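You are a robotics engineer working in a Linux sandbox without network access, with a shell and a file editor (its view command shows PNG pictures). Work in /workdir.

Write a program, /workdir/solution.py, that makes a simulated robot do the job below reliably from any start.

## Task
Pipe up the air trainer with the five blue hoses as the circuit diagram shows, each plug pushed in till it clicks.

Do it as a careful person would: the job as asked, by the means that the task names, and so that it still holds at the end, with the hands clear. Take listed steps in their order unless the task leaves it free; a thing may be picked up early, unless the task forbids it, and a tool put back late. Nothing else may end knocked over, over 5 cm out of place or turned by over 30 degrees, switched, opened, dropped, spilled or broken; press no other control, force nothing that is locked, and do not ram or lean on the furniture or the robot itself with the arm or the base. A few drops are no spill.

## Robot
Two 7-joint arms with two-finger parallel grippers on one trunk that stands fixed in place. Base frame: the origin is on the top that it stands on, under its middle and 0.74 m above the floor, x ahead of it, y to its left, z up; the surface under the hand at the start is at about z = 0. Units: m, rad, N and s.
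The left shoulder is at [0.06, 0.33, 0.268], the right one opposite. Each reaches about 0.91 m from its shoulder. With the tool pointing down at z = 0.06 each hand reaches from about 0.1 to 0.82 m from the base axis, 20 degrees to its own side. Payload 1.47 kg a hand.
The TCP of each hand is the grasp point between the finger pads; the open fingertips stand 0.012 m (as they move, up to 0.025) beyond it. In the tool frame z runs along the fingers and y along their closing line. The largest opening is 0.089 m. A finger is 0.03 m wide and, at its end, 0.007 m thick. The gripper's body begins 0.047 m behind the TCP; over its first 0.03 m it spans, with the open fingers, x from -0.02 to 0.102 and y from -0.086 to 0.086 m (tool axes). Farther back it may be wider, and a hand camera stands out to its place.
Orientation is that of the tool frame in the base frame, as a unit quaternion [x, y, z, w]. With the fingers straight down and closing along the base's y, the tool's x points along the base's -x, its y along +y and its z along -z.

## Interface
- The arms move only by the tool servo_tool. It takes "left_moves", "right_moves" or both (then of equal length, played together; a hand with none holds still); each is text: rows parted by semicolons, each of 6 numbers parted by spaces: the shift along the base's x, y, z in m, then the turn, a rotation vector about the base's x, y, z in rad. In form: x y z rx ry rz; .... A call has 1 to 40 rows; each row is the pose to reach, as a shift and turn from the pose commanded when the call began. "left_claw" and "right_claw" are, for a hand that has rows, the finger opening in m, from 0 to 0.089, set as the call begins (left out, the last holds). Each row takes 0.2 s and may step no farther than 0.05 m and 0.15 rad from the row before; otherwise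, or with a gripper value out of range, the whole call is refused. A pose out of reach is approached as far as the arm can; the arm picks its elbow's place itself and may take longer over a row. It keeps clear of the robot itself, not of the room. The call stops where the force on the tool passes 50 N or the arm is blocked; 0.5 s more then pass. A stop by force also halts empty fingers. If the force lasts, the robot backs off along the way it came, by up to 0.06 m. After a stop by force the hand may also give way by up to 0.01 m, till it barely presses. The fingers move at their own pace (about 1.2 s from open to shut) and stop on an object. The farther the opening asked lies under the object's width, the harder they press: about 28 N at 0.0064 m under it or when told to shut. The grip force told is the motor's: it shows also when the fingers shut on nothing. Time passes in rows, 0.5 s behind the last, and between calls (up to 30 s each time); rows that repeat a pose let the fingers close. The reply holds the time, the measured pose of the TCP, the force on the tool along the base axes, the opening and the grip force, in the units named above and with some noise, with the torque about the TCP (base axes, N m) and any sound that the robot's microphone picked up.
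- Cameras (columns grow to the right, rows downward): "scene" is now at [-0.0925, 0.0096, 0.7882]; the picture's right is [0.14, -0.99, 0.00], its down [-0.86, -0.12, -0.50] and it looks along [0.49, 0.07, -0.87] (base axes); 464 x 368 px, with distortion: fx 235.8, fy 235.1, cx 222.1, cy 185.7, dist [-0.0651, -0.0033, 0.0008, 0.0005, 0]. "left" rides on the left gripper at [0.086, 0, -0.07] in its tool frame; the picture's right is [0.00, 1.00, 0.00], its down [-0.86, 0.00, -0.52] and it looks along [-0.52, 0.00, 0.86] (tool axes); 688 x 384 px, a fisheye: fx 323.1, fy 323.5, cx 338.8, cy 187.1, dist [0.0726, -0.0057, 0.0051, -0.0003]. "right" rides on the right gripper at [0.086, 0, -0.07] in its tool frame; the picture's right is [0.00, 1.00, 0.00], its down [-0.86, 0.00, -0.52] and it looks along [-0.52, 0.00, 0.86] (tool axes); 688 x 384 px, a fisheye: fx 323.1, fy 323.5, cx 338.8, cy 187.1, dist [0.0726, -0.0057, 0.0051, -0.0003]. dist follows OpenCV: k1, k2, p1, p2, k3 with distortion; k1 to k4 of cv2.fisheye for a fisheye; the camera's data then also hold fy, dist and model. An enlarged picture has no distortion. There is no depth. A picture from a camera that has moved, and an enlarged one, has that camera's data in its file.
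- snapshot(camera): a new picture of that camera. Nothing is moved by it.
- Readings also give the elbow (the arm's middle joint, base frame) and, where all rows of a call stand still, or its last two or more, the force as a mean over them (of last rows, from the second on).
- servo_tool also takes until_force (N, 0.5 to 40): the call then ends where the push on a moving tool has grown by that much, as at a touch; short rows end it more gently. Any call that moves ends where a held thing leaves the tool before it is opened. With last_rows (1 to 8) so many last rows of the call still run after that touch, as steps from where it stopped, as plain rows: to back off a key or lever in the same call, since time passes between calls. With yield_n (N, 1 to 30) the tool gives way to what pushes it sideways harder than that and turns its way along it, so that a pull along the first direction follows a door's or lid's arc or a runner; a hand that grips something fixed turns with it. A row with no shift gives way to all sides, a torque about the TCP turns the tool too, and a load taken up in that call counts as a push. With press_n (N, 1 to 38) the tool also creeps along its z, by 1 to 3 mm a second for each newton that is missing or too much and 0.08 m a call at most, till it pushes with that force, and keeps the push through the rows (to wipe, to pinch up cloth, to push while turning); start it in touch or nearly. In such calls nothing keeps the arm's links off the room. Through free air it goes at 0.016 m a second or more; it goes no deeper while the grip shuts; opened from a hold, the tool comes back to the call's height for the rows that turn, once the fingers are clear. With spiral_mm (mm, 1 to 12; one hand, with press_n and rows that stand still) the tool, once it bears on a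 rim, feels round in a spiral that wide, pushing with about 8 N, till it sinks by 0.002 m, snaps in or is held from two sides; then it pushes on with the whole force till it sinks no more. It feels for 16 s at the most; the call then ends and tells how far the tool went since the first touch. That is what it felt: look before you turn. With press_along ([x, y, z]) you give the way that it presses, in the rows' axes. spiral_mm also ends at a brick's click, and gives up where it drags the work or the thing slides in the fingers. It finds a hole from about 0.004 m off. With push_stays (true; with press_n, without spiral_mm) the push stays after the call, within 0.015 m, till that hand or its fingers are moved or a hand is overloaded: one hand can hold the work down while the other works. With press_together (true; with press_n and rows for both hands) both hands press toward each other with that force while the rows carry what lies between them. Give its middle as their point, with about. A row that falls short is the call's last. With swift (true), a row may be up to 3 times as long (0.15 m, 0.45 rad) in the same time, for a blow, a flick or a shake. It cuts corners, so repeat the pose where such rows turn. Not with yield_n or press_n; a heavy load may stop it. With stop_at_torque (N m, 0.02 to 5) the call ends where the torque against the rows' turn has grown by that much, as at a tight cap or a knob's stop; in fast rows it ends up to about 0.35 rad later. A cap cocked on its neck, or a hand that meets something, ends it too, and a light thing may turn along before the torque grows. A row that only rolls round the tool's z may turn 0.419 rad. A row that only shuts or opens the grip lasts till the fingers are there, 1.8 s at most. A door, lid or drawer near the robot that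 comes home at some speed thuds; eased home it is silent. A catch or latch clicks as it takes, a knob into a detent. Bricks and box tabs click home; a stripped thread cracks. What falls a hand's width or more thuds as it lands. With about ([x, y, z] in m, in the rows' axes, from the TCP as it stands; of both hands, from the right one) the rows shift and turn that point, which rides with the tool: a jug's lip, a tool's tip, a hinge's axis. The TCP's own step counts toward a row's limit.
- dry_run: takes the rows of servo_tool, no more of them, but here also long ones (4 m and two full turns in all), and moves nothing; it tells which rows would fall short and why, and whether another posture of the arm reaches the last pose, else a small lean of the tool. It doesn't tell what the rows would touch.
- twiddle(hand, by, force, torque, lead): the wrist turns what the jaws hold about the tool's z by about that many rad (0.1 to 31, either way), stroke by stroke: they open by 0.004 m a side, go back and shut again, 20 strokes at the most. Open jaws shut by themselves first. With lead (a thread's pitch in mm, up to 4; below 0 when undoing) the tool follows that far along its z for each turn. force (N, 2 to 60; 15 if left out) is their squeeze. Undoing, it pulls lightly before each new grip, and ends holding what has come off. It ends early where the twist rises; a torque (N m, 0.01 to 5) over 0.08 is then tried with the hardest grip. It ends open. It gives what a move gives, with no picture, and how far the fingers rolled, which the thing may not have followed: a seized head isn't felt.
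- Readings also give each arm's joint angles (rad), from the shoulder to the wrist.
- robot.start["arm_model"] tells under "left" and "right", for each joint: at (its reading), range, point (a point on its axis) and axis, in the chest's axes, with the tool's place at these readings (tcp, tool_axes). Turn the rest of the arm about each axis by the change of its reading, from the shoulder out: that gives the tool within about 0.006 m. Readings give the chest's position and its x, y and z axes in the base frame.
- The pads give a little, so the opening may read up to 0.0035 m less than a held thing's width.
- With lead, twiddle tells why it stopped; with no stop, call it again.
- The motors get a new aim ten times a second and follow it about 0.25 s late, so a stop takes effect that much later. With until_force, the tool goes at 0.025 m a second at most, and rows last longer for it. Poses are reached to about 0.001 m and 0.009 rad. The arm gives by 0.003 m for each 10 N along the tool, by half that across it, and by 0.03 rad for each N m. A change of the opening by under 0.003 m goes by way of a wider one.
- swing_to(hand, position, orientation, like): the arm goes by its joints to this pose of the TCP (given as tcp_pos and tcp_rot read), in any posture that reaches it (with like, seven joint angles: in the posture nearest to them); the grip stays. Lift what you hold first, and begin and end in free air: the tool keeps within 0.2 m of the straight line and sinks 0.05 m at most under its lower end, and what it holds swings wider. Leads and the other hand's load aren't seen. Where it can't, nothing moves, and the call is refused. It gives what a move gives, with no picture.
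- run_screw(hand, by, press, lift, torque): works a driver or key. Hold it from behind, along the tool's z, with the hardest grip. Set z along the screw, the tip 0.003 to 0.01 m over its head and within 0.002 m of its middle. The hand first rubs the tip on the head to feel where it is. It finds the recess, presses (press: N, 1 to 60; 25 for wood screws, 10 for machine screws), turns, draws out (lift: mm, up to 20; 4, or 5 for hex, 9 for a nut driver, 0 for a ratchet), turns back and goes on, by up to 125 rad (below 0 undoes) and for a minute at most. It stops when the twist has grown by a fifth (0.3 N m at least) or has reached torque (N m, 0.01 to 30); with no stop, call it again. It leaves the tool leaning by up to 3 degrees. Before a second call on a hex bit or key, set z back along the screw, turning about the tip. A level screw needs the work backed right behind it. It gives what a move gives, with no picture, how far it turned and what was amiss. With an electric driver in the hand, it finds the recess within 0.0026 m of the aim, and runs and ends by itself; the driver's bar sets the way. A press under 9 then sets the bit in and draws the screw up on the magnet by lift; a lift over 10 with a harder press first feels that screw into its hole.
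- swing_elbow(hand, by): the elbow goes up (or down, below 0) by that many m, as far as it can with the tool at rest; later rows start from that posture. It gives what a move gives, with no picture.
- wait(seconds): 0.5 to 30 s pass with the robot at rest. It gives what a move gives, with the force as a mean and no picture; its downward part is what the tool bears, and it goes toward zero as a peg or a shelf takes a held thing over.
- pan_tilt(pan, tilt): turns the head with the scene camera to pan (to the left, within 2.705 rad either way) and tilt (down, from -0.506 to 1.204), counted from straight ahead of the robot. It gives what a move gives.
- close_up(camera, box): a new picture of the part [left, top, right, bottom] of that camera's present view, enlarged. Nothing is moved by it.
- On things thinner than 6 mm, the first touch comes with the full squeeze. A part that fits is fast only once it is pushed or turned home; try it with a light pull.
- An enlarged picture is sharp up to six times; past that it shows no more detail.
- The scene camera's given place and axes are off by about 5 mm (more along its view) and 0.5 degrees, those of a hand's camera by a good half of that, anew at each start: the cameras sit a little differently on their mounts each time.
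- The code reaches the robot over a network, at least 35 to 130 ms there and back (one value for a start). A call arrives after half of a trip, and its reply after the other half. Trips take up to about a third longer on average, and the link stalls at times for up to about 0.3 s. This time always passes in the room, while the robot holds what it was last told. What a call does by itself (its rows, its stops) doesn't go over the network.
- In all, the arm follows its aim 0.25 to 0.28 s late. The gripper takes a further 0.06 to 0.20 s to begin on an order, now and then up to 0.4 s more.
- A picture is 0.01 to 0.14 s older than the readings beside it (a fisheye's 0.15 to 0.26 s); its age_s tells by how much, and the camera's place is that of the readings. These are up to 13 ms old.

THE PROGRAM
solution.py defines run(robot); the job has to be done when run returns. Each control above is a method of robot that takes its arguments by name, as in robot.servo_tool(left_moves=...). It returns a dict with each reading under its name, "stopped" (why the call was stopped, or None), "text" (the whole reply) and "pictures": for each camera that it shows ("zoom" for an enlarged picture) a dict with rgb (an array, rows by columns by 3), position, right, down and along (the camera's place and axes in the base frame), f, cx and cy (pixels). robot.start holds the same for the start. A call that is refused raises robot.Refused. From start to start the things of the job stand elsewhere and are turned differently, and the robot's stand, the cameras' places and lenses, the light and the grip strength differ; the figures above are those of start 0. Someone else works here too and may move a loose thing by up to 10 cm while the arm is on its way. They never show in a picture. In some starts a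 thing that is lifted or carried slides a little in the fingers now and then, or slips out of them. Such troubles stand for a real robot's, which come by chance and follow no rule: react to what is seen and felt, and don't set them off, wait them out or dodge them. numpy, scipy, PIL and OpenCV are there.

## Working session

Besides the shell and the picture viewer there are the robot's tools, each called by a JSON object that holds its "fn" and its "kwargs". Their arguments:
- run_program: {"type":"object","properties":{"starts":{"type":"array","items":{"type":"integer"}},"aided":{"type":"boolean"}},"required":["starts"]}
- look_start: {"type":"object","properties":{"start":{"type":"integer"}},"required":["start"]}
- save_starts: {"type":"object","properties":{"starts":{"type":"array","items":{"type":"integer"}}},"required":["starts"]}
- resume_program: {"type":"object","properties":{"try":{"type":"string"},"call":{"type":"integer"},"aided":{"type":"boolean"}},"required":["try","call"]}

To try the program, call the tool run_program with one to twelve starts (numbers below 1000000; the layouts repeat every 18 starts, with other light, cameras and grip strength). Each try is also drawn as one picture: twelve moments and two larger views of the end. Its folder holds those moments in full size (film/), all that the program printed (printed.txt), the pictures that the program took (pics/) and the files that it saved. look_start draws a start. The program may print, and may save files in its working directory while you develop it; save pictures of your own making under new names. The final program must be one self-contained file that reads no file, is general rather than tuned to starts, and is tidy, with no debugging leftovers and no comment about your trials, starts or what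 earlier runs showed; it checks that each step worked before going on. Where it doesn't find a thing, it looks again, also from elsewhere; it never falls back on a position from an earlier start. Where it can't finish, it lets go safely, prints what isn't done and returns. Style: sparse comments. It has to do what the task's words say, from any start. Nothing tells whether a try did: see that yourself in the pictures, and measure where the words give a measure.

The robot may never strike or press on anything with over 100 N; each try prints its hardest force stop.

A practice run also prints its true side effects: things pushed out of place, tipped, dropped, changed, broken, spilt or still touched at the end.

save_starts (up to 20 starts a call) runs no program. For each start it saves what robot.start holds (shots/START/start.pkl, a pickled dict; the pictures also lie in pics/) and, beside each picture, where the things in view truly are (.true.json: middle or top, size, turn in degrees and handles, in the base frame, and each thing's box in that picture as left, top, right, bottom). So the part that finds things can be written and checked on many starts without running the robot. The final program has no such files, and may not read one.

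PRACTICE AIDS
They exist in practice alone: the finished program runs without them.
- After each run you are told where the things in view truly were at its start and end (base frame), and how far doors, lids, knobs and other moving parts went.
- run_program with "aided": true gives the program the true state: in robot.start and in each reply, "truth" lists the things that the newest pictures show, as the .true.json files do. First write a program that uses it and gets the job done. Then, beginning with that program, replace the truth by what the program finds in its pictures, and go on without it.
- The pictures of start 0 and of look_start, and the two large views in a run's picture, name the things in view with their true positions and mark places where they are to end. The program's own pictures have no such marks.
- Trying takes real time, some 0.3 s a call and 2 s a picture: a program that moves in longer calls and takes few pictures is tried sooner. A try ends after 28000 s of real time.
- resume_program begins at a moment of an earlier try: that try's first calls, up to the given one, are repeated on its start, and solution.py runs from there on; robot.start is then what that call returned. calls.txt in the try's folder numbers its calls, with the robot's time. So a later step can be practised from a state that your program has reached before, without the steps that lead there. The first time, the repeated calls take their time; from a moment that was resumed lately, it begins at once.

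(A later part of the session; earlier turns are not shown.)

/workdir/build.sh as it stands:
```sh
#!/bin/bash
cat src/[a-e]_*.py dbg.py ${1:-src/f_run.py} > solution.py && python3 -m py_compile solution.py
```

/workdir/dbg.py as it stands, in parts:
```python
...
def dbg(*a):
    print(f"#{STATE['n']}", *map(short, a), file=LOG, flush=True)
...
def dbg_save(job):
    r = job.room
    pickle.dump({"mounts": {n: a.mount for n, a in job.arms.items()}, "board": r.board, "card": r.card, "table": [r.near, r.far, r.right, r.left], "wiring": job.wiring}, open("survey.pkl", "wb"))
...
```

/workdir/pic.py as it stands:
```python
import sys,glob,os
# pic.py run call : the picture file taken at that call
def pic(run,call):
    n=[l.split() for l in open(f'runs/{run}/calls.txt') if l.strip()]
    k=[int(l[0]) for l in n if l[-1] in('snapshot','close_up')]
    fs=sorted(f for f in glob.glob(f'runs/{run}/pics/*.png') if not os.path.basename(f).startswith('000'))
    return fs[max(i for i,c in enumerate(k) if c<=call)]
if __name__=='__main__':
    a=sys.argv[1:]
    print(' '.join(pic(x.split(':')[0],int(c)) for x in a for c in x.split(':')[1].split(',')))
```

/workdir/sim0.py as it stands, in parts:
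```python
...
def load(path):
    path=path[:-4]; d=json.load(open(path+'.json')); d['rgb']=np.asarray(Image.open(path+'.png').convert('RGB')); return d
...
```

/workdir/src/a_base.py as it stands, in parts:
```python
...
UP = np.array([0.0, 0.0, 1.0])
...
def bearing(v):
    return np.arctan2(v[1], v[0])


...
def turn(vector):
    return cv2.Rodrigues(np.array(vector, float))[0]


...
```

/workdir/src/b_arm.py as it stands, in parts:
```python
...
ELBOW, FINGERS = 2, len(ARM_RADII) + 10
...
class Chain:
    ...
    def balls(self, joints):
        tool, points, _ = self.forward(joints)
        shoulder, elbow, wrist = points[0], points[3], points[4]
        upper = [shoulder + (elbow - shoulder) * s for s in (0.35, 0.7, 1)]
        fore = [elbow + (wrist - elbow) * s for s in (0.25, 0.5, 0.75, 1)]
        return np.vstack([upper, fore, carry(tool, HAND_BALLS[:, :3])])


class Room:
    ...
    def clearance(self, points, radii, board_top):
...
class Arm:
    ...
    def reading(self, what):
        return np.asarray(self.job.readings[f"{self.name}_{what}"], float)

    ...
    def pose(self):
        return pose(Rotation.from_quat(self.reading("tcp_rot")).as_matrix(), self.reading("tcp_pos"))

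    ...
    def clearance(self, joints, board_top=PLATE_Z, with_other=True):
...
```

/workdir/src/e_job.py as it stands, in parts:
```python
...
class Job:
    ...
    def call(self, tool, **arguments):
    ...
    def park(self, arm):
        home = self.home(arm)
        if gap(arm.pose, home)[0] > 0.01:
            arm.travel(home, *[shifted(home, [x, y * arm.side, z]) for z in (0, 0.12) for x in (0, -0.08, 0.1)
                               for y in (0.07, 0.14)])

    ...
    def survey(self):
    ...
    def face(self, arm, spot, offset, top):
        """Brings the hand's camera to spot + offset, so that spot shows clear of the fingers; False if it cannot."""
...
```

```bash
cd /workdir; sed -n 290,560p src/e_job.py; cat src/f_run.py dbg.py exp5.py ed.py
```

```text
            arm.move(shifted(arm.pose, heading(side + aside) * 0.07), until_force=4)
        arm.move(shifted(arm.pose, UP * 0.04), claw=0.0)

    def lay_out(self, arm):
        """Trails a hose that the hand holds into a free lane, so that its plugs lie ready."""
        place = max(abs(arm.held[0, 3]) - SLEEVE, 0)
        hang, across = max(place, HOSE_LENGTH - place) + 0.015, place > 0.05
        self.lift(arm, hang + 0.03)
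        room, lanes = self.room, []
        for x, out, way in itertools.product(np.arange(0.2, 0.66, 0.03), np.arange(0.24, 0.52, 0.03),
                                             np.arange(0, 2 * np.pi, np.pi / 6)):
            start = np.array([x, room.board[1, 3] + arm.side * out, 0])
            wide = heading(way + np.pi / 2) * (0.04 if across else 0.01)
            lanes.append((way, [start + heading(way) * ahead + wide * side
                                for ahead in np.linspace(-0.02, hang * 0.8, 6) for side in (-1, 0, 1)]))
        free = self.elbow_room(np.array([lane for _, lane in lanes]))
        score = np.minimum(free[:, :6].min(1), 0.07) + 0.5 * np.minimum(free.min(1), 0.04)
        for i in np.argsort(-score)[:400]:
            way, lane = lanes[i]
            if not all(self.pickable(arm, flat_pose(*spot[:2], way + np.pi, PLUG_R), 0.02) for spot in lane[0:6:2]):
                continue
            for side in (way + np.pi / 2, way - np.pi / 2) if across else (way,):
                start = lane[1] + heading(way) * 0.02
                top, low, touch = (pointing_down(start, hang + more, side) for more in (0.05, 0.02, -0.03))
                end = pointing_down(start + heading(way) * hang * 0.85, 0.03, side)
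                path = [touch, shifted(between(touch, end, 0.6), UP * 0.02), end]
                after = [*path, shifted(end, -UP * 0.03), shifted(end, UP * 0.12)]
                if arm.posture(top, *after, margin=0.008) is not None:
                    dbg("lane", start, np.degrees(way), score[i])
                    arm.travel(top, then=after)
                    arm.go(low, rest=4)
                    arm.go(touch, step=TOUCH_STEP)
                    arm.go(*path[1:], step=0.02)
                    return self.set_down(arm)
        raise Trouble("there is no room to lay the hose")

    def lay_beside(self, arm):
        """Lays the end of the half-plugged hose that the hand holds beside the trainer."""
        anchor, out = self.ports[self.anchor], 0.27 - abs(arm.held[0, 3])
        arm.leash = anchor + UP * 0.04
        for _, way, _ in itertools.chain(*[self.landings(picker, [self.anchor], [TAUT]) for picker in (arm, arm.other)]):
            side = way if arm.held[0, 0] > 0 else way + np.pi
            path = [pointing_down(anchor + heading(way) * far, z, side)
                    for far, z in ((out - 0.05, 0.17), (out, 0.1), (out, 0.035))]
            if arm.posture(*path) is not None:
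                arm.go(shifted(arm.pose, UP * max(0.15 - arm.pose[2, 3], 0)), step=0.02)
                arm.travel(path[0], then=path)
                arm.go(*path, step=0.02)
                self.loose_end = anchor * FLAT + heading(way) * TAUT
                return self.set_down(arm)
        raise Trouble("there is no room to lay the hose's loose end")

    def set_down(self, arm):
        arm.move(shifted(arm.pose, UP * (FINGER_END + 0.003 - arm.pose[2, 3])), until_force=4, step=0.004)
        self.let_go(arm)

    def meet(self, giver, spots, ways):
        """Brings the giver's plug to one of the spots, and the other hand behind it."""
        taker = giver.other
        for way, spot in itertools.product(ways, spots):
            plug = pose(turn(UP * way) @ turn([0, 0.52, 0]), spot)
            taken, given = tool_for(plug, BY_SLEEVE), tool_for(plug, BY_NUT)
            paths = {giver: [given, backed(given, 0.08)], taker: [backed(taken, 0.07), taken]}
            if all(arm.posture(*path, margin=0.02, with_other=False) is not None for arm, path in paths.items()):
                with contextlib.suppress(NoWay):
                    for arm, path in paths.items():
                        arm.travel(path[0])
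                    return
        raise Trouble("there is no room to pass the plug")

    def hand_over(self, giver, spots, ways):
        taker = giver.other
        self.meet(giver, spots, ways)
        for _ in range(3):
            plug = giver.pose @ BY_NUT
            taker.move(backed(tool_for(plug, BY_SLEEVE), 0.07), claw=0.03, rest=2)
            if not is_plug(giver.width):
                break
            views = [arm.look(around(plug, 0.035)) for arm in (giver, taker)]
            seen, score = fit_held(views, plug)
            dbg_held(self, "before", views, plug, seen, score)
            too_deep = max((inverse(plug) @ seen)[0, 3], 0)
            tool = tool_for(seen @ flat_pose(-too_deep, 0, 0), BY_SLEEVE)
            taker.go(backed(tool, 0.03), rest=2)
            taker.go(backed(tool, 0.002), until_force=6, rest=1)
            taker.settle_on(tool)
            width = taker.grip(0.0)
            dbg("taken", width, carry(inverse(tool), taker.pose[:3, 3]) * 1000)
            if is_plug(width):
                taker.held, taker.leash, giver.held, giver.leash = BY_SLEEVE, giver.leash, None, None
                giver.grip(0.03)
                giver.go(backed(giver.pose, 0.08))
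                giver.move(claw=0.0)
                return self.park(giver)
            taker.grip(0.03)
        raise Trouble("the plug did not pass from hand to hand")

    def insert(self, arm, name, camera_side):
        port = self.ports[name]
        hover, home = (upright(port, z, camera_side) for z in (PORT_Z + TIP + 0.008, SEATED_Z - 0.006))
        arm.go(hover, rest=2)
        arm.settle_on(hover)
        heard = arm.move(home, until_force=14, step=0.004)["text"]
        dbg("pushed", name, (arm.pose @ BY_SLEEVE)[:3, 3] - port)
        if "snap" in heard:
            arm.move(shifted(arm.pose, -UP * 0.008), until_force=12, step=0.002)
        else:
            heard = arm.move(rest=3, press_n=22, spiral_mm=4, press_along=[0, 0, -1])["text"]
        dbg("insert", name, "snap" in heard, (arm.pose @ BY_SLEEVE)[:3, 3] - port, arm.reading("ft_force"))
        if "snap" not in heard:
            arm.move(shifted(arm.pose, UP * 0.03), until_force=8, step=0.004)
            if (arm.pose @ BY_SLEEVE)[2, 3] > SEATED_Z + 0.007:
                raise Trouble(f"the plug did not click into {name}")
        self.plugged.add(name)
        self.anchor = name if self.anchor is None else None
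        self.let_go(arm, 0.024)

    def landings(self, arm, names, distances):
        """(port, way, distance) for a hose's loose end to lie beside the trainer, ready for the arm; best first."""
        options = []
        for name, way, far in itertools.product(names, arm.side * np.arange(0.4, 2.9, 0.1), distances):
            rests = min(far, TAUT)
            strip = self.ports[name] * FLAT + heading(way) * np.array([[rests - 0.03], [far], [far + 0.04]])
            free, off = self.elbow_room(strip).min(), self.room.off_board(strip[0])
            if off > 0.01:
                awkward = 0.3 * (TAUT - rests) + 0.04 * max(abs(way) - 1.7, 0)
                options.append((min(free, 0.05) + 0.2 * min(off, 0.1) - awkward, name, way, far))
        for score, name, way, far in sorted(options, key=lambda option: -option[0]):
            spots = [self.ports[name] + heading(way + aside) * min(far, TAUT) for aside in (-0.12, 0.12)]
            if all(self.pickable(arm, flat_pose(*spot[:2], way, PLUG_R), 0.012) for spot in spots):
                dbg_landing(name, way, far, score)
                yield name, way, far

    def approach(self, arm, pair):
        """(port, camera side, path) for the arm to land a hose's loose end and bring its plug over a port."""
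        for picker, count in ((arm, 1), (arm, 3), (arm.other, 3)):
            for name, way, far in itertools.islice(self.landings(picker, pair, (0.28, 0.25, 0.22, 0.19)), 12 * count):
                port = self.ports[name]
                for side in fan(way + np.pi, 0.35, count):
                    over = port + heading(way) * (far + HANG_ASIDE) + heading(side) * HANG_ASIDE
                    path = [upright(over, TOUCH_Z + more, side) for more in (0.125, 0.025, -0.03)]
                    path += [upright(port, z, side) for z in (max(0.4 - far, 0.135), SEATED_Z)]
                    if arm.posture(*path, with_other=False) is not None:
                        dbg("approach", arm.name, name, way, far, wrap(side - way - np.pi), STATE["landing"])
                        self.loose_end = port * FLAT + heading(way) * min(far, TAUT)
                        return name, side, path
        raise Trouble("there is no room for the hose's loose end")

    def fetch(self, giver):
        """Picks up a plug of a hose on the giver's side; False if none lies there."""
        for _ in range(8):
            found = self.scan(giver) or self.scan(giver, 0.5, 0.3)
            if not found:
                return False
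            loose = self.ready(giver, found)
            if loose is None:
                self.pinch(giver, found, fan(HOSE_LENGTH / 2, TRACE_STEP, 27))
                self.lay_out(giver)
            elif self.pick(giver, loose):
                self.stock[giver.name] -= 2
                return True
        raise Trouble("no plug came to lie ready")

    def first_end(self, pair):
        middle = np.mean([PORTS[name][1] for name in pair])
        for giver in sorted(self.arms.values(), key=lambda arm: (self.stock[arm.name] <= 0, arm.side * middle)):
            taker = giver.other
            self.scan(taker)
            self.park(taker)
            if self.fetch(giver):
                break
            self.park(giver)
        else:
            raise Trouble("no loose hose is in view")
        self.lift(giver, HOSE_LENGTH + 0.04)
        name, side, path = self.approach(taker, pair)
        y = np.clip(self.room.board[1, 3] + giver.side * 0.25, -0.25, 0.25)
        spots = [[x, y - giver.side * inward, z] for z in (0.5, 0.44) for inward in (0, 0.05, 0.1) for x in (0.33, 0.38)]
        self.hand_over(giver, spots, fan(giver.side * 1.4, 0.3, 2))
        taker.travel(shifted(path[0], UP * 0.08), shifted(path[0], UP * 0.04), path[0], then=path)
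        taker.go(*path[:2], rest=4)
        taker.go(path[2], step=TOUCH_STEP)
        taker.go(path[3], step=0.02)
        self.insert(taker, name, side)

    def find_loose_end(self):
        """The half-plugged hose's other end, and the arm on its side."""
        anchor, middle = self.ports[self.anchor] * FLAT, self.room.board[1, 3]
        way = bearing(self.loose_end - anchor)
        for look, height in ((way, 0.3), (way + 1.2, 0.36), (way - 1.2, 0.36), (way + np.pi, 0.36)):
            spot = anchor + heading(look) * 0.19
            arm = self.arms["left" if spot[1] > middle else "right"]
            self.park(arm.other)
            if not self.face(arm, spot, UP * height, look - arm.side * np.pi / 2):
                continue
            found = [loose for loose in self.loose_in(Tones(arm.look()), spot, (0.25, 0.25))
                     if self.room.off_board(loose.course).min() == 0]
            if found:
                loose = min(found, key=lambda loose: np.linalg.norm(loose.plug[:3, 3] - self.loose_end))
                dbg("loose end", len(found), np.linalg.norm((loose.plug[:3, 3] - anchor)[:2]), wrap(bearing(loose.plug[:3, 0]) - way))
                return loose, self.arms["left" if loose.plug[1, 3] > middle else "right"]
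        raise Trouble("the hose's loose end is not in view")

    def second_end(self, name):
        anchor, port = self.ports[self.anchor], self.ports[name]
        for _ in range(6):
            loose, giver = self.find_loose_end()
            taker = giver.other
            self.park(taker)
            if self.ready(giver, [loose]) is None:
                self.pinch(giver, [loose], np.arange(0.03, 0.13, 0.01))
                self.lay_beside(giver)
            elif self.pick(giver, loose):
                break
        else:
            raise Trouble("the hose's loose end did not come to lie ready")
        way = bearing(loose.plug[:3, 3] - anchor)
        giver.go(shifted(giver.pose, UP * 0.12 - heading(way) * 0.02), step=0.03)
        giver.leash = anchor + UP * 0.04
        spots = [anchor * FLAT + heading(way) * out + UP * 0.22 for out in (0.18, 0.14, 0.1)]
        self.hand_over(giver, spots, fan(way, 0.3, 3))
        for side in fan(bearing(self.room.board[:3, 0]), 0.3, 8):
            above, seated = (upright(port, z, side) for z in (0.19, SEATED_Z))
            if taker.posture(above, seated, margin=0.008) is not None:
                break
        else:
            raise Trouble(f"{name} is out of reach")
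        taker.travel(above, then=[seated])
        self.insert(taker, name, side)

    def recover(self):
        """Puts down what is held and brings both hands clear."""
        for arm in sorted(self.arms.values(), key=lambda arm: arm.held is not None):
            if arm.held is not None and arm.width > EMPTY:
                self.lay_out(arm) if self.anchor is None else self.lay_beside(arm)
            elif gap(arm.pose, self.home(arm))[0] > 0.01:
                self.let_go(arm)
            self.park(arm)

    def connect(self, pair):
        for attempt in range(TRIES):
            try:
                if attempt:
                    self.recover()
                if not self.plugged & set(pair):
                    self.first_end(pair)
                for name in set(pair) - self.plugged:
                    self.second_end(name)
                for arm in self.arms.values():
                    self.park(arm)
                return
            except Trouble as trouble:
                dbg("TROUBLE", trouble)
                print(f"{' - '.join(pair)}: {trouble}")
        raise Trouble("too many tries failed")

    def leave(self):
        """Lets go of whatever is still held, as low as can be, and brings both hands clear."""
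        with contextlib.suppress(Trouble):
            return self.recover()
        for arm in self.arms.values():
            with contextlib.suppress(Trouble):
                if arm.held is not None:
                    self.set_down(arm)
                self.park(arm)


def run(robot):
    job = Job(robot)
    try:
        job.survey()
        dbg_save(job)
        # From the near left on, so that the arcs of earlier hoses are out of the way of later ones.
        for pair in sorted(job.wiring, key=lambda pair: np.add(*[PORTS[name] for name in pair]) @ [1, -0.1]):
            job.connect(pair)
            dbg_scene(job)
    except Trouble as trouble:
        dbg("GIVE UP", trouble)
        job.leave()
        print(f"Not done ({trouble}). Without a plug: {', '.join(name for name in PORTS if name not in job.plugged)}.")
    else:
        print("All five hoses have clicked in at both ends.")
import pickle
np.set_printoptions(precision=3, suppress=True, linewidth=200)
LOG = open("log.txt", "w")
STATE = {"n": 0}
def short(v):
    if isinstance(v, (float, np.floating)): return f"{v:.4f}".rstrip("0")
    if isinstance(v, np.ndarray): return "[" + " ".join(short(x) for x in v) + "]"
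    if isinstance(v, (list, tuple)): return "(" + ", ".join(short(x) for x in v) + ")"
    return str(v)[:150]
def dbg(*a):
    print(f"#{STATE['n']}", *map(short, a), file=LOG, flush=True)
def dbg_reply(job, tool, reply):
    STATE["n"] += 1
    STATE["job"] = job
    if reply.get("truth"): STATE["truth"] = reply["truth"]["things"] if isinstance(reply["truth"], dict) else reply["truth"]
    heard = [l for l in reply["text"].split("\n") if "heard" in l]
    if reply.get("stopped") or heard: dbg("   ", tool, reply.get("time_s"), str(reply.get("stopped"))[:70], heard)
def dbg_save(job):
    r = job.room
    pickle.dump({"mounts": {n: a.mount for n, a in job.arms.items()}, "board": r.board, "card": r.card, "table": [r.near, r.far, r.right, r.left], "wiring": job.wiring}, open("survey.pkl", "wb"))
def dbg_true(job, plug):
    t = [x for x in (STATE.get("truth") or []) if x["name"] == "hose plug"]
    if not t: return None
    x = min(t, key=lambda x: np.linalg.norm(np.array(x["centre"]) - plug[:3, 3]))
    return (carry(inverse(plug), x["centre"]) * 1000, x["tilt"], np.degrees(np.arccos(abs(plug[2, 0]))))
def dbg_held(job, what, views, plug, seen, score):
    rel = inverse(plug) @ seen
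    dbg("held", what, rel[:3, 3] * 1000, np.degrees(turn_of(rel[:3, :3])[1]), score, "true rel. fit:", dbg_true(job, seen))
    pickle.dump({"views": [(v.picture, pose(v.axes, v.eye)) for v in views], "plug": plug, "seen": seen}, open(f"hand_{STATE['n']:04d}_{what}.pkl", "wb"))
def dbg_after(job, giver, taker):
    plug = taker.pose @ BY_SLEEVE
    views = [arm.look(around(plug, 0.035)) for arm in (giver, taker)]
    dbg_held(job, "after", views, plug, *fit_held(views, plug))
def dbg_landing(*a): STATE["landing"]=a[-1]
def dbg_snag(job, arm, aside):
    dbg("SNAG", aside, arm.pose[:3, 3], arm.reading("ft_force"), arm.reading("torque"))
    arm.look(); job.scene_zoom(around(arm.pose, 0.13))
    if aside == 0 and job.face(arm.other, arm.pose[:3, 3], np.array([0.0, arm.other.side * 0.25, 0.12]), -arm.other.side * 1.57):
        arm.other.look(); job.park(arm.other)
def dbg_scene(job):
    job.scene_zoom(corners(shifted(job.room.board, UP * PORT_Z), (0.2, 0.28)))


def dbg_views(job, tag):
    mid = job.room.board[:3, 3] + UP * 0.05
    yaw = bearing(job.room.board[:3, 0])
    views = []
    for arm in job.arms.values():
        for dx, dy, top in ((-0.07, 0.13, 0.0), (0.11, 0.11, np.pi), (0.0, 0.0, arm.side * 1.57)):
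            if job.face(arm, mid, turn(UP * yaw) @ [dx, dy * arm.side, 0.3], yaw + top):
                v = arm.look(); views.append((v.picture, pose(v.axes, v.eye)))
        job.park(arm)
    t = [x for x in STATE.get("truth") or [] if "hose" in x["name"]]
    dbg("views", tag, len(views))
    pickle.dump({"views": views, "board": job.room.board, "plugged": set(job.plugged), "anchor": job.anchor, "wiring": job.wiring, "truth": t}, open(f"views_{tag}.pkl", "wb"))
class Dropped(Exception): pass
def run(robot):
    job = Job(robot)
    rng = np.random.default_rng(int(abs(robot.start["left_tcp_pos"][0]) * 1e4))
    last = rng.choice([2, 3, 4, 4])
    try:
        job.survey(); dbg_save(job)
        for k, pair in enumerate(sorted(job.wiring, key=lambda pair: np.add(*[PORTS[name] for name in pair]) @ [1, -0.1])):
            if k == last:
                keep = job.insert
                def insert(arm, name, side):
                    if job.anchor is None: return keep(arm, name, side)
                    arm.go(shifted(arm.pose, [*rng.uniform(-0.04, 0.04, 2), -rng.uniform(0, 0.07)]))
                    job.let_go(arm); job.park(arm); raise Dropped
                job.insert = insert
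            job.connect(pair)
            if k == last - 1: dbg_views(job, k)
    except Dropped:
        dbg_views(job, "drop")
    except Trouble as trouble:
        dbg("GIVE UP", trouble); job.leave(); dbg_views(job, "fail")
def sub(f,a,b,n=1):
    s=open(f).read(); assert s.count(a)>=1,(f,a); open(f,'w').write(s.replace(a,b) if n==0 else s.replace(a,b,n))
def cut(f,a,b,new):
    s=open(f).read(); i=s.index(a); j=s.index(b,i) if b else len(s); open(f,'w').write(s[:i]+new+s[j:])
A,B,C,D,E,F=['src/'+n+'.py' for n in ('a_base','b_arm','c_board','d_plugs','e_job','f_run')]
```

```bash
cd /workdir; ls runs | tail -14; for r in runs/027*; do echo "== $r"; grep -nE "TROUBLE|SNAG|refused|GIVE|blocked|other arm|force on the tool passed|pop|50" $r/log.txt | grep -vE "picked|pick |scan|taken|held|insert|pushed|survey|approach|loose end|snap|pinch|lane" | cut -c1-220; done
```

```text
025_start4
026_start3
027_start11
027_start12
027_start14
027_start15
027_start17
027_start19
027_start23
027_start26
027_start27
027_start3
027_start4
027_start6
== runs/027_start11
99:#450 views 3 6
111:#509     servo_tool 1067.1 stopped in row 5 (right hand): the force on the tool changed by as muc ()
== runs/027_start12
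10:#60 refused swing_to it found no way there; nothing moved
39:#177 TROUBLE the right hand ended 0.010 m and 0.02 rad short (stopped in row 2 (right hand): the force on the tool changed by as much as was asked (hand on the oth
60:#298 refused swing_to it found no way there; nothing moved
== runs/027_start14
72:#296 SNAG 0 [0.3105 -0.1565 0.1636] [0.5 0.3 0.] [0. -0.03 0.]
== runs/027_start15
45:#196 SNAG 0 [0.1955 -0.0159 0.1504] [-0.1 0.2 -1.3] [0.03 -0.04 0.]
== runs/027_start17
14:#78 refused swing_to it found no way there; nothing moved
15:#80 refused swing_to it found no way there; nothing moved
16:#80 refused swing_to it found no way there; nothing moved
17:#82 refused swing_to it found no way there; nothing moved
58:#247     servo_tool 502. stopped in row 2 (right hand): the force on the tool changed by as muc ()
77:#316 SNAG 0 [0.1981 -0.0586 0.1693] [-0.3 0.8 0.5] [-0.01 0.02 0.06]
78:#350 views 2 6
== runs/027_start19
33:#141 SNAG 0 [0.1701 0.0804 0.1636] [0.9 0.3 -0.6] [-0.04 0. -0.01]
55:#235     servo_tool 505.1 stopped in row 6 (left hand): the force on the tool changed by as much ()
62:#265 refused swing_to it found no way there; nothing moved
112:#461     swing_to 950.3 stopped (left hand): the arm was blocked (forearm on something outside ()
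113:#461 GIVE UP the left arm was stopped (stopped (left hand): the arm was blocked (forearm on something outside); the commanded pose is now the measured one)
114:#466     swing_to 966.9 stopped (left hand): the arm was blocked (forearm on something outside ()
== runs/027_start23
== runs/027_start26
44:#195 SNAG 0 [0.1444 0.0304 0.1219] [0.2 0.7 -1.5] [0.03 -0.03 -0.04]
48:#215     servo_tool 426.2 stopped in row 2 (right hand): the force on the tool passed its limit  ()
== runs/027_start27
14:#80 refused swing_to it found no way there; nothing moved
74:#320     servo_tool 650.8 stopped in row 5 (right hand): the force on the tool changed by as muc ()
93:#386 TROUBLE the left hand ended 0.007 m and 0.02 rad short (stopped in row 2 (left hand): the force on the tool changed by as much as was asked (hand on the other
99:#418 TROUBLE the left hand ended 0.008 m and 0.02 rad short (stopped in row 2 (left hand): the force on the tool changed by as much as was asked (hand on the other
113:#502     servo_tool 1027.4 stopped in row 2 (left hand): the force on the tool changed by as much ()
== runs/027_start3
62:#282 refused swing_to it found no way there; nothing moved
117:#515 refused swing_to it found no way there; nothing moved
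== runs/027_start4
24:#110 SNAG 0 [0.2089 -0.0448 0.1117] [0.3 0.6 -0.4] [0. -0.02 0.]
57:#257     servo_tool 506.4 stopped in row 2 (left hand): the force on the tool changed by as much ()
59:#260     swing_to 518.8 stopped (left hand): the arm was blocked (forearm on something outside ()
60:#260 TROUBLE the left arm was stopped (stopped (left hand): the arm was blocked (forearm on something outside); the commanded pose is now the measured one)
80:#350     servo_tool 693.5 stopped in row 4 (right hand): the force on the tool changed by as muc ()
94:#417 TROUBLE the plug did not click into main valve A
== runs/027_start6
66:#280 refused swing_to it found no way there; nothing moved
```

```bash
cd /workdir; sed -n 36,54p runs/027_start26/log.txt | cut -c1-250; sed -n 205,220p runs/027_start26/calls.txt | cut -c1-250; cat runs/027_start26/printed.txt; ls runs/027_start26
```

```text
#168 picked 0.0118 0.001 [0.9188 0.3755 -0.3]
#176 held before [-1.5795 0. -0.9316] -0.1085 1.8028 true rel. fit: ([-0.6882 -0.0003 0.398], 61, 60.2903)
#182 taken 0.0121 [0.0452 0.1849 0.6496]
#192     servo_tool 372.8 stopped in row 9 (right hand): the force on the tool changed by as muc (heard: snap)
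#192 pushed button valve A [-0.0006 0.0004 0.0071]
#193     servo_tool 374.4 stopped in row 5 (right hand): the force on the tool changed by as muc ()
#193 insert button valve A True [-0.0006 0.0004 0.0071] [1. -0.3 0.6]
#195     servo_tool 377.6 stopped in row 2 (right hand): the force on the tool changed by as muc ()
#195 SNAG 0 [0.1444 0.0304 0.1219] [0.2 0.7 -1.5] [0.03 -0.03 -0.04]
#207 scan left 306 (([0.2928 0.5116], 170, 69, 1), ([0.2995 0.5474], 170, 69, 0), ([0.1488 0.5216], -153, 69, 0), ([0.1662 0.4899], -153, 69, 0))
#211 scan right 129 (([0.1306 -0.4402], -178, 70, 0), ([0.1308 -0.4766], -178, 70, 0))
#211 pinch right [0.2968 -0.4389 0.0248] [0. 0. -1.] 0.2 0.1718
#215     servo_tool 426.2 stopped in row 2 (right hand): the force on the tool passed its limit  ()
#216 picked 0.0037 0.0013 [-0.8285 1.0554 -0.4]
#218 lane [0.41 -0.4742 0.] 90. 0.09
#229 scan right 143 (([0.3449 -0.4452], -104, 69, 0), ([0.4421 -0.48], -91, 69, 0))
#233 pick right [0.3449 -0.4452] (([0.3448 -0.4457], -104.0546, False))
#236 picked 0.0102 0.0006 [0.5397 0.3954 0.1]
#237 approach left supply P1 0.7 0.28 0. 0.07
205 399.6 s swing_to
206 400.6 s wait
207 400.7 s snapshot
208 407.4 s swing_to
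209 412.9 s swing_to
210 413.9 s wait
211 414.0 s snapshot
212 422.2 s swing_to
213 423.2 s servo_tool
214 424.6 s servo_tool
215 426.2 s servo_tool
216 427.6 s servo_tool
217 429.2 s servo_tool
218 431.4 s servo_tool
219 439.3 s swing_to
220 440.9 s servo_tool
calls.txt
film
film.png
hand_0052_before.pkl
hand_0092_before.pkl
hand_0135_before.pkl
hand_0176_before.pkl
hand_0244_before.pkl
hand_0283_before.pkl
hand_0370_before.pkl
hand_0411_before.pkl
log.txt
pics
printed.txt
solution.py
survey.pkl
views_2.pkl
views_drop.pkl
```

```bash
cd /workdir; sed -n 48,66p runs/027_start4/log.txt | cut -c1-250; sed -n 252,264p runs/027_start4/calls.txt | cut -c1-330; cat runs/027_start4/printed.txt
```

```text
#221 lane [0.32 -0.5378 0.] 90. 0.09
#232 scan right 100 (([0.2659 -0.5445], -97, 18, 0), ([0.3891 -0.5421], -79, 35, 0))
#236 pick right [0.2659 -0.5445] (([0.2648 -0.5455], -97.9048, False))
#239 picked 0.0103 0.001 [0.4239 -0.1967 -0.1]
#240     servo_tool 467.8 stopped in row 10 (right hand): the held thing left the tool; the comm (heard: thud)
#240 TROUBLE the right hand ended 0.167 m and 0.01 rad short (stopped in row 10 (right hand): the held thing left the tool; the commanded pose is now the measured 
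#247 scan right 100 (([0.2316 -0.5428], -111, 18, 0), ([0.3889 -0.5421], -70, 33, 0))
#251 scan left 314 (([0.3048 0.4569], -177, 69, 0), ([0.2631 0.3787], -160, 70, 0), ([0.2747 0.3455], -162, 70, 0), ([0.3086 0.4203], -178, 69, 0))
#255 pick left [0.3086 0.4203] (([0.3079 0.4191], -177.534, False))
#257     servo_tool 506.4 stopped in row 2 (left hand): the force on the tool changed by as much ()
#258 picked 0.0104 0.0003 [0.2781 0.1228 -0.1]
#260     swing_to 518.8 stopped (left hand): the arm was blocked (forearm on something outside ()
#260 TROUBLE the left arm was stopped (stopped (left hand): the arm was blocked (forearm on something outside); the commanded pose is now the measured one)
#261 lane [0.53 0.3022 0.] 210. 0.09
#273 scan left 291 (([0.2552 0.375], -147, 69, 0), ([0.2736 0.3439], -155, 69, 0), ([0.5764 0.344], 39, 65, 0))
#277 scan right 97 (([0.3894 -0.5421], -70, 33, 0), ([0.2319 -0.5427], -111, 18, 0))
#281 pick right [0.3894 -0.5421] (([0.3891 -0.5412], -70.5812, False))
#284 picked 0.0106 0.0006 [-0.5156 -0.314 -0.2]
#285 approach left supply P1 1. 0.28 0. 0.07
252 500.8 s swing_to
253 501.8 s servo_tool
254 502.9 s wait
255 503.0 s close_up
256 504.9 s servo_tool
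257 506.4 s servo_tool
258 507.6 s servo_tool
259 511.2 s servo_tool
260 518.8 s swing_to
261 519.6 s servo_tool
262 523.5 s swing_to
263 525.8 s servo_tool
264 530.9 s servo_tool
supply P1 - main valve P: the right hand ended 0.167 m and 0.01 rad short (stopped in row 10 (right hand): the held thing left the tool; the commanded pose is now the measured one)
supply P1 - main valve P: the left arm was stopped (stopped (left hand): the arm was blocked (forearm on something outside); the commanded pose is now the measured one)
cylinder A - main valve A: the plug did not click into main valve A
```

```bash
cd /workdir; python3 -c "
import pickle,glob,numpy as np
np.set_printoptions(precision=3,suppress=True)
for r in sorted(glob.glob('runs/027*')):
    s=pickle.load(open(r+'/survey.pkl','rb')); print(r,np.array(s['table']),s['board'][:2,3],s['card'][:2,3])
"; sed -n 104,116p runs/027_start19/log.txt | cut -c1-200; tail -12 runs/027_start19/calls.txt; cat runs/027_start19/printed.txt | tail -12; ls runs/027_start19/film runs/027_start19/pics | tail -30; cat sim0.py | head -40
```

```text
runs/027_start11 [-0.114  0.686 -0.616  0.572] [ 0.228 -0.019] [ 0.467 -0.02 ]
runs/027_start12 [-0.066  0.738 -0.672  0.528] [ 0.327 -0.03 ] [ 0.521 -0.001]
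runs/027_start14 [-0.07   0.73  -0.7    0.492] [ 0.306 -0.14 ] [ 0.521 -0.053]
runs/027_start15 [-0.11   0.682 -0.592  0.584] [ 0.267 -0.01 ] [0.456 0.069]
runs/027_start17 [-0.17   0.626 -0.604  0.58 ] [ 0.194 -0.044] [0.407 0.003]
runs/027_start19 [-0.118  0.686 -0.608  0.584] [0.222 0.01 ] [0.461 0.006]
runs/027_start23 [-0.118  0.67  -0.604  0.572] [ 0.249 -0.051] [ 0.456 -0.   ]
runs/027_start26 [-0.118  0.634 -0.596  0.588] [0.219 0.036] [0.408 0.026]
runs/027_start27 [-0.118  0.686 -0.556  0.64 ] [0.238 0.049] [0.459 0.023]
runs/027_start3 [-0.062  0.724 -0.556  0.62 ] [ 0.302 -0.006] [0.506 0.006]
runs/027_start4 [-0.11   0.686 -0.704  0.488] [ 0.284 -0.088] [ 0.462 -0.114]
runs/027_start6 [-0.062  0.742 -0.656  0.532] [ 0.285 -0.053] [ 0.523 -0.085]
#428 pick right [0.3712 -0.2349] (([0.3725 -0.2356], -54.7636, False))
#431 picked 0.0121 0.0009 [-0.1791 0.7791 -0.3]
#439 held before [-0.3737 -0. -0.7692] -0.217 1.6678 true rel. fit: ([0.3025 -0.1567 -0.4755], 61, 60.3783)
#445 taken 0.0123 [0.464 -0.1415 -0.1606]
#455     servo_tool 933.1 stopped in row 9 (left hand): the force on the tool changed by as much (heard: snap)
#455 pushed cylinder A [0.0015 -0.0006 0.0081]
#456     servo_tool 934.8 stopped in row 5 (left hand): the force on the tool changed by as much ()
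#456 insert cylinder A True [0.0012 -0.0004 0.0081] [2.7 -1.4 -0.2]
#461     swing_to 950.3 stopped (left hand): the arm was blocked (forearm on something outside ()
#461 GIVE UP the left arm was stopped (stopped (left hand): the arm was blocked (forearm on something outside); the commanded pose is now the measured one)
#466     swing_to 966.9 stopped (left hand): the arm was blocked (forearm on something outside ()
455 933.1 s servo_tool
456 934.8 s servo_tool
457 936.6 s servo_tool
458 942.0 s servo_tool
459 943.1 s servo_tool
460 946.5 s swing_to
461 950.3 s swing_to
462 951.8 s servo_tool
463 957.2 s servo_tool
464 958.6 s servo_tool
465 962.3 s swing_to
466 966.9 s swing_to
  File "solution.py", line 960, in face
    arm.travel(*tools, margin=0.02)
    ~~~~~~~~~~^^^^^^^^^^^^^^^^^^^^^
  File "solution.py", line 506, in travel
    if stops and self.follow(stops, target):
                 ~~~~~~~~~~~^^^^^^^^^^^^^^^
  File "solution.py", line 495, in follow
    if not self.swing(frame, joints):
           ~~~~~~~~~~^^^^^^^^^^^^^^^
  File "solution.py", line 450, in swing
    raise Trouble(f"the {self.name} arm was stopped ({reply['stopped']})")
<run_path>.Trouble: the left arm was stopped (stopped (left hand): the arm was blocked (forearm on something outside); the commanded pose is now the measured one)
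362_zoom.json
362_zoom.png
364_zoom.json
364_zoom.png
390_left.json
390_left.png
394_zoom.json
394_zoom.png
403_zoom.json
403_zoom.png
405_zoom.json
405_zoom.png
431_right.json
431_right.png
435_left.json
435_left.png
439_zoom.json
439_zoom.png
448_zoom.json
448_zoom.png
450_zoom.json
450_zoom.png
477_right.json
477_right.png
481_zoom.json
481_zoom.png
490_zoom.json
490_zoom.png
492_zoom.json
492_zoom.png
import pickle,time,json,glob
for f in sorted(glob.glob('src/[a-e]_*.py')): exec(open(f).read())
class R: pass
def truth(s):
    T={}
    out=[]
    for c in ('scene','left','right'):
        for t in json.load(open(f'shots/{s}/pics/000_{c}.true.json'))['things']:
            if not any(o['name']==t['name'] and o['centre']==t['centre'] for o in out): out.append(t)
    return out
def setup(s):
    r=R(); r.start=pickle.load(open(f'shots/{s}/start.pkl','rb'))
    job=Job(r); m=job.room; job.readings=dict(r.start)
    th=truth(s)
    b=[t for t in th if t['name']=='air trainer']
    c=[t for t in th if t['name']=='circuit diagram']
    mid=(m.left+m.right)/2
    m.board=flat_pose(*b[0]['centre'][:2],wrap(np.radians(b[0]['yaw']+90))) if b else find_board(View(r.start['pictures']['scene']),(0.3,mid),least=4)
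    m.card=flat_pose(c[0]['centre'][0]-0.0945,c[0]['centre'][1],0) if c else flat_pose(m.far-0.23,mid,0)
    for a in job.arms.values(): put(a,job.home(a))
    return job,th
def put(a,T,q=None):
    q=a.chain.posture(T) if q is None else q
    a.job.readings[a.name+'_joint angles']=q; a.job.readings[a.name+'_tcp_pos']=T[:3,3]; a.job.readings[a.name+'_tcp_rot']=Rotation.from_matrix(T[:3,:3]).as_quat()

from PIL import Image
from pic import pic
import re,os
def load(path):
    path=path[:-4]; d=json.load(open(path+'.json')); d['rgb']=np.asarray(Image.open(path+'.png').convert('RGB')); return d
def hovers(pattern):
    for d in sorted(glob.glob(f'runs/{pattern}')):
        run=os.path.basename(d)
        for l in open(d+'/log.txt'):
            m=re.match(r'#(\d+) pick (\w+) \[(\S+) (\S+)\]',l)
            if m: yield run,int(m[1]),np.array([float(m[3]),float(m[4])])
```

View /workdir/runs/027_start19/film.png

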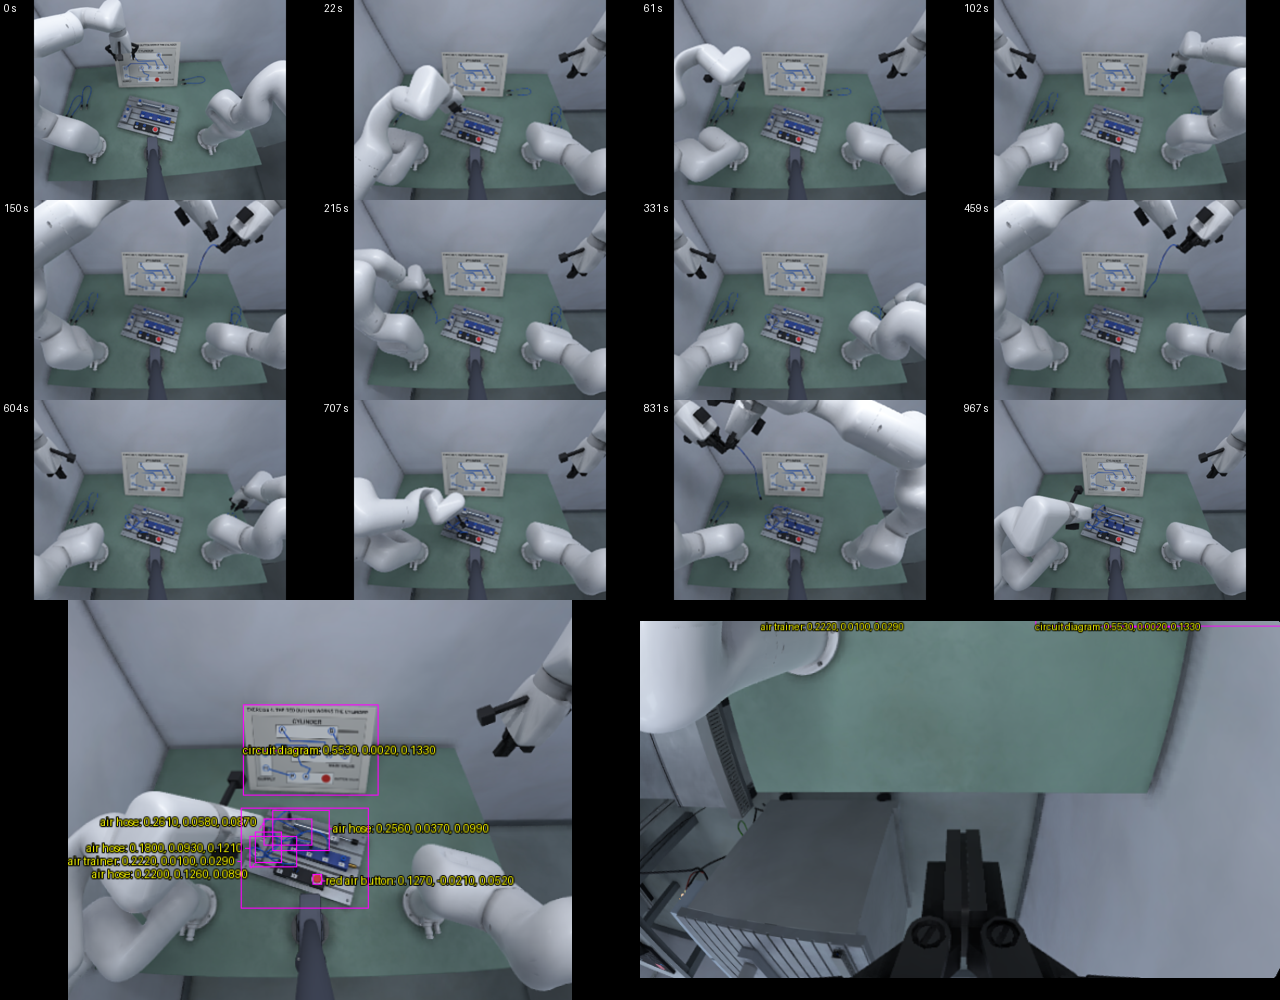

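```bash
cd /workdir; cat > exp6.py <<'EOF'


def run(robot):
    job = Job(robot)
    job.survey(); dbg_save(job)
    old = Arm.swing
    def swing(self, target, joints):
        before = self.joints
        try:
            return old(self, target, joints)
        finally:
            dbg("swing", self.name, "from", before, "\n      asked", joints, "\n      got  ", self.joints, "elbow", self.reading("elbow"), "asked elbow", self.chain.balls(joints)[ELBOW], "clear", self.clearance(joints), self.clearance(self.joints), "tcp", self.pose[:3, 3], target[:3, 3])
    Arm.swing = swing
    mid = job.room.board[:3, 3] + UP * 0.05
    yaw = bearing(job.room.board[:3, 0])
    arm = job.arms["left"]
    for dx, dy, top in ((-0.07, 0.13, 0.0), (0.11, 0.11, np.pi), (0.0, 0.0, arm.side * 1.57)):
        try:
            job.face(arm, mid, turn(UP * yaw) @ [dx, dy * arm.side, 0.3], yaw + top)
        except Trouble as t:
            dbg(t)
        job.call("snapshot", camera="scene")
    job.park(arm)
EOF
./build.sh exp6.py
```

```text
(no output)
```

{"fn": "run_program", "kwargs": {"starts": [19]}}

```text
start 19: the program ran to its end; ended at 68 s after 37 calls; force stops 0; side effects: none; picture: runs/028_start19/film.png
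truly, at the start (base frame, m): air hose middle [0.349, 0.512, 0.003]; hose plug middle [0.245, 0.52, 0.006], turned 75.0 degrees; hose plug middle [0.254, 0.555, 0.006], turned -105.0 degrees; air hose middle [0.425, 0.447, 0.003]; hose plug middle [0.324, 0.424, 0.006], turned 93.0 degrees; hose plug middle [0.322, 0.461, 0.006], turned -88.0 degrees; air hose middle [0.239, -0.537, 0.007]; hose plug middle [0.135, -0.531, 0.006], turned 72.0 degrees; hose plug middle [0.146, -0.497, 0.006], turned -107.0 degrees; air hose middle [0.303, -0.553, 0.003]; hose plug middle [0.206, -0.514, 0.006], turned 57.0 degrees; hose plug middle [0.225, -0.483, 0.006], turned -123.0 degrees; air hose middle [0.496, -0.352, 0.003]; hose plug middle [0.466, -0.252, 0.006], turned 7.0 degrees; hose plug middle [0.502, -0.248, 0.006], turned -173.0 degrees; circuit diagram middle [0.553, 0.002, 0.133], turned -92.0 degrees
truly, at the end (base frame, m): air hose middle [0.349, 0.512, 0.003]; hose plug middle [0.245, 0.52, 0.006], turned 75.0 degrees; hose plug middle [0.254, 0.555, 0.006], turned -105.0 degrees; air hose middle [0.425, 0.447, 0.003]; hose plug middle [0.324, 0.424, 0.006], turned 93.0 degrees; hose plug middle [0.322, 0.461, 0.006], turned -88.0 degrees; air hose middle [0.239, -0.537, 0.007]; hose plug middle [0.135, -0.531, 0.006], turned 72.0 degrees; hose plug middle [0.146, -0.497, 0.006], turned -107.0 degrees; air hose middle [0.303, -0.553, 0.003]; hose plug middle [0.206, -0.514, 0.006], turned 57.0 degrees; hose plug middle [0.225, -0.483, 0.006], turned -123.0 degrees; air hose middle [0.496, -0.352, 0.003]; hose plug middle [0.466, -0.252, 0.006], turned 7.0 degrees; hose plug middle [0.502, -0.248, 0.006], turned -173.0 degrees
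truly, parts that move: red air button slides from 0 (shut) to 3 (open) mm: -0 at the start, -0 to -0 on the way, -0 at the end
```

```bash
cd /workdir; cat runs/028_start19/log.txt
```

```text
#10 survey look 0. 1. True True
#30 survey (10, 8, 9, 10, 7, 10) [0.2223 0.0102] -0.328 0.2811
#31     swing_to 56.5 stopped (left hand): the arm was blocked (forearm on something outside ()
#31 swing left from [-0.293 -0.724 0.003 2.155 0.005 1.709 -1.866] 
      asked [0.3892 -1.9077 0.6263 2.9438 0.8086 1.4907 0.7105] 
      got   [0.684 -1.499 0.438 2.875 0.344 1.255 0.677] elbow [-0.1782 0.4962 0.3392] asked elbow [-0.2204 0.412 0.2114] clear 0.067 -0.0165 tcp [0.1676 0.1228 0.2822] [0.1477 0.1093 0.2627]
#31 the left arm was stopped (stopped (left hand): the arm was blocked (forearm on something outside); the commanded pose is now the measured one)
#33 swing left from [0.684 -1.499 0.438 2.875 0.344 1.255 0.677] 
      asked [0.6072 0.3304 -0.0013 1.5676 0.3313 1.8279 2.8874] 
      got   [0.569 0.333 0.044 1.564 0.319 1.829 2.894] elbow [0.1798 0.252 0.529] asked elbow [0.1791 0.2475 0.5283] clear 0.1272 0.1265 tcp [0.3623 0.0186 0.257] [0.3622 0.0186 0.2569]
#35 swing left from [0.569 0.333 0.044 1.564 0.319 1.829 2.894] 
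      asked [1.3144 -0.0154 0.0017 1.9588 -0.188 1.491 2.601] 
      got   [1.183 -0.014 0.133 1.957 -0.19 1.494 2.601] elbow [0.0705 0.2828 0.5619] asked elbow [0.0723 0.2836 0.5619] clear 0.0366 0.0362 tcp [0.2043 -0.0439 0.255] [0.2038 -0.044 0.255]
#37 swing left from [1.183 -0.014 0.133 1.957 -0.19 1.494 2.601] 
      asked [-0.2838 -0.7234 -0.0001 2.1547 -0. 1.7102 -1.8545] 
      got   [-0.297 -0.726 0.007 2.159 0.003 1.707 -1.859] elbow [-0.0908 0.2839 0.5217] asked elbow [-0.0883 0.2869 0.5225] clear 0.129 0.1286 tcp [0.2997 0.4003 0.3993] [0.3 0.4 0.4]
```

```bash
cd /workdir; cat mock.sh; cat t9.py; nproc; python3 - <<'EOF'
import pickle,numpy as np
s=pickle.load(open('shots/0/start.pkl','rb'))
print(np.array(s['arm_model']['left']['range']))
EOF
```

```text
(timeout 550 python3 t9.py 0 18 > tmp/o1.txt 2>&1 &  timeout 550 python3 t9.py 18 36 > tmp/o2.txt 2>&1; wait); grep -c approach tmp/o1.txt tmp/o2.txt; grep -hE "^k|TROUBLE|slow|Error" tmp/o1.txt tmp/o2.txt | grep -B1 -E "TROUBLE|slow|Error" | head -24; grep -h approach tmp/o[12].txt | awk '{print $(NF-2)"/"$(NF-1)}' | sort | uniq -c | xargs; date
# kinematic mock of the whole job over sampled board poses
import sys
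exec(open('sim0.py').read())
STATE={}
V=int(sys.argv[3]) if len(sys.argv)>3 else 0
def dbg(*a):
    if V or a[0]=='approach': print('    ',*[np.round(x,3) if isinstance(x,(np.ndarray,float)) else x for x in a if not isinstance(x,list)])
def dbg_landing(*a): STATE['landing']=a[-1]
def dbg_held(*a): pass
def mv(self,*frames,claw=None,**o):
    if frames:
        q=self.joints
        for f in subdivide([self.pose,*frames]):
            q=self.chain.solve(f,q)
            if q is None:
                import traceback; raise Trouble('unreachable '+' '.join(f'{x.name}:{x.lineno}' for x in traceback.extract_stack()[1:-1])+str(f[:3,3].round(3))+str(self.joints.round(2)))
        put(self,frames[-1],q)
    if claw is not None: self.job.readings[self.name+'_grip_width']=max(claw,0.012)
    return {'stopped':None,'text':'snap'}
Arm.move=mv
Arm.swing=lambda self,t,q: put(self,t,q) or True
Arm.look=lambda self,points=None: None
fit_held=lambda views,plug:(plug,2)
PAIRS=[('supply P2','button valve P'),('main valve X','button valve A'),('supply P1','main valve P'),('cylinder A','main valve A'),('cylinder B','main valve B')]
class L: pass
def lo(plug):
    l=L(); l.plug=plug; l.hemmed=False; l.whole=True; return l
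def fetch(self,giver):
    if self.n[giver.name]==0: return False
    self.n[giver.name]-=1; self.stock[giver.name]=2*self.n[giver.name]
    put(giver,pointing_down([0.35,self.room.board[1,3]+giver.side*0.4],0,-giver.side*1.57)); giver.grip(0); return True
Job.fetch=fetch; Job.scan=lambda self,arm:None
def fle(self):
    a=self.ports[self.anchor]*FLAT; way=bearing(self.loose_end-a)
    spot=a+heading(way)*0.19; arm=self.arms["left" if spot[1] > self.room.board[1,3] else "right"]
    self.park(arm.other); self.face(arm, spot, UP * 0.3, way - arm.side * np.pi / 2)
    p=a+heading(way+rng.normal()*0.08)*0.265
    return lo(flat_pose(*p[:2],way+rng.normal()*0.2,PLUG_R)),arm
Job.find_loose_end=fle
def pick(self,arm,loose):
    tool=tool_for(loose.plug,BY_NUT); arm.travel(backed(tool,0.08),then=[tool]); arm.go(tool); arm.held=BY_NUT; arm.grip(0); return True
Job.pick=pick
def pinch(self,*a): raise Trouble('not pickable')
Job.pinch=pinch
for k in range(int(sys.argv[1]),int(sys.argv[2])):
    rng=np.random.default_rng(k); s=k%18
    job,th=setup(s); m=job.room; mid=(m.left+m.right)/2; m.near=m.far-0.8
    m.board=flat_pose(m.far-0.23-rng.uniform(0.13,0.22),mid+rng.uniform(-0.04,0.04),rng.choice([-1,1])*rng.uniform(0.1,0.35))
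    job.ports=dict(zip(PORTS,port_points(m.board))); job.n={'left':2,'right':3}
    pts=np.array([[*c[:2],0] for t in th if t['name']=='air hose' and 'corners' in t for c in t['corners']]+[t['centre'] for t in th if t['name']=='hose plug'])
    job.strewn={'left':pts[pts[:,1]>mid],'right':pts[pts[:,1]<mid]}
    print('k',k,m.board[:2,3].round(3),round(bearing(m.board[:3,0]),2),flush=True)
    for pair in PAIRS:
        t=time.time()
        try:
            job.first_end(pair)
            for name in set(pair)-job.plugged: job.second_end(name)
        except Trouble as e:
            print('  TROUBLE',pair,e); job.anchor=None
        for a in job.arms.values(): put(a,job.home(a)); a.held=a.leash=None
        if time.time()-t>5: print('  slow',round(time.time()-t))
2
[[-3.05433  3.05433]
 [-2.02458  2.05949]
 [-3.05433  3.05433]
 [-0.05236  3.15905]
 [-3.05433  3.05433]
 [-1.65806  3.10669]
 [-3.05433  3.05433]]
```

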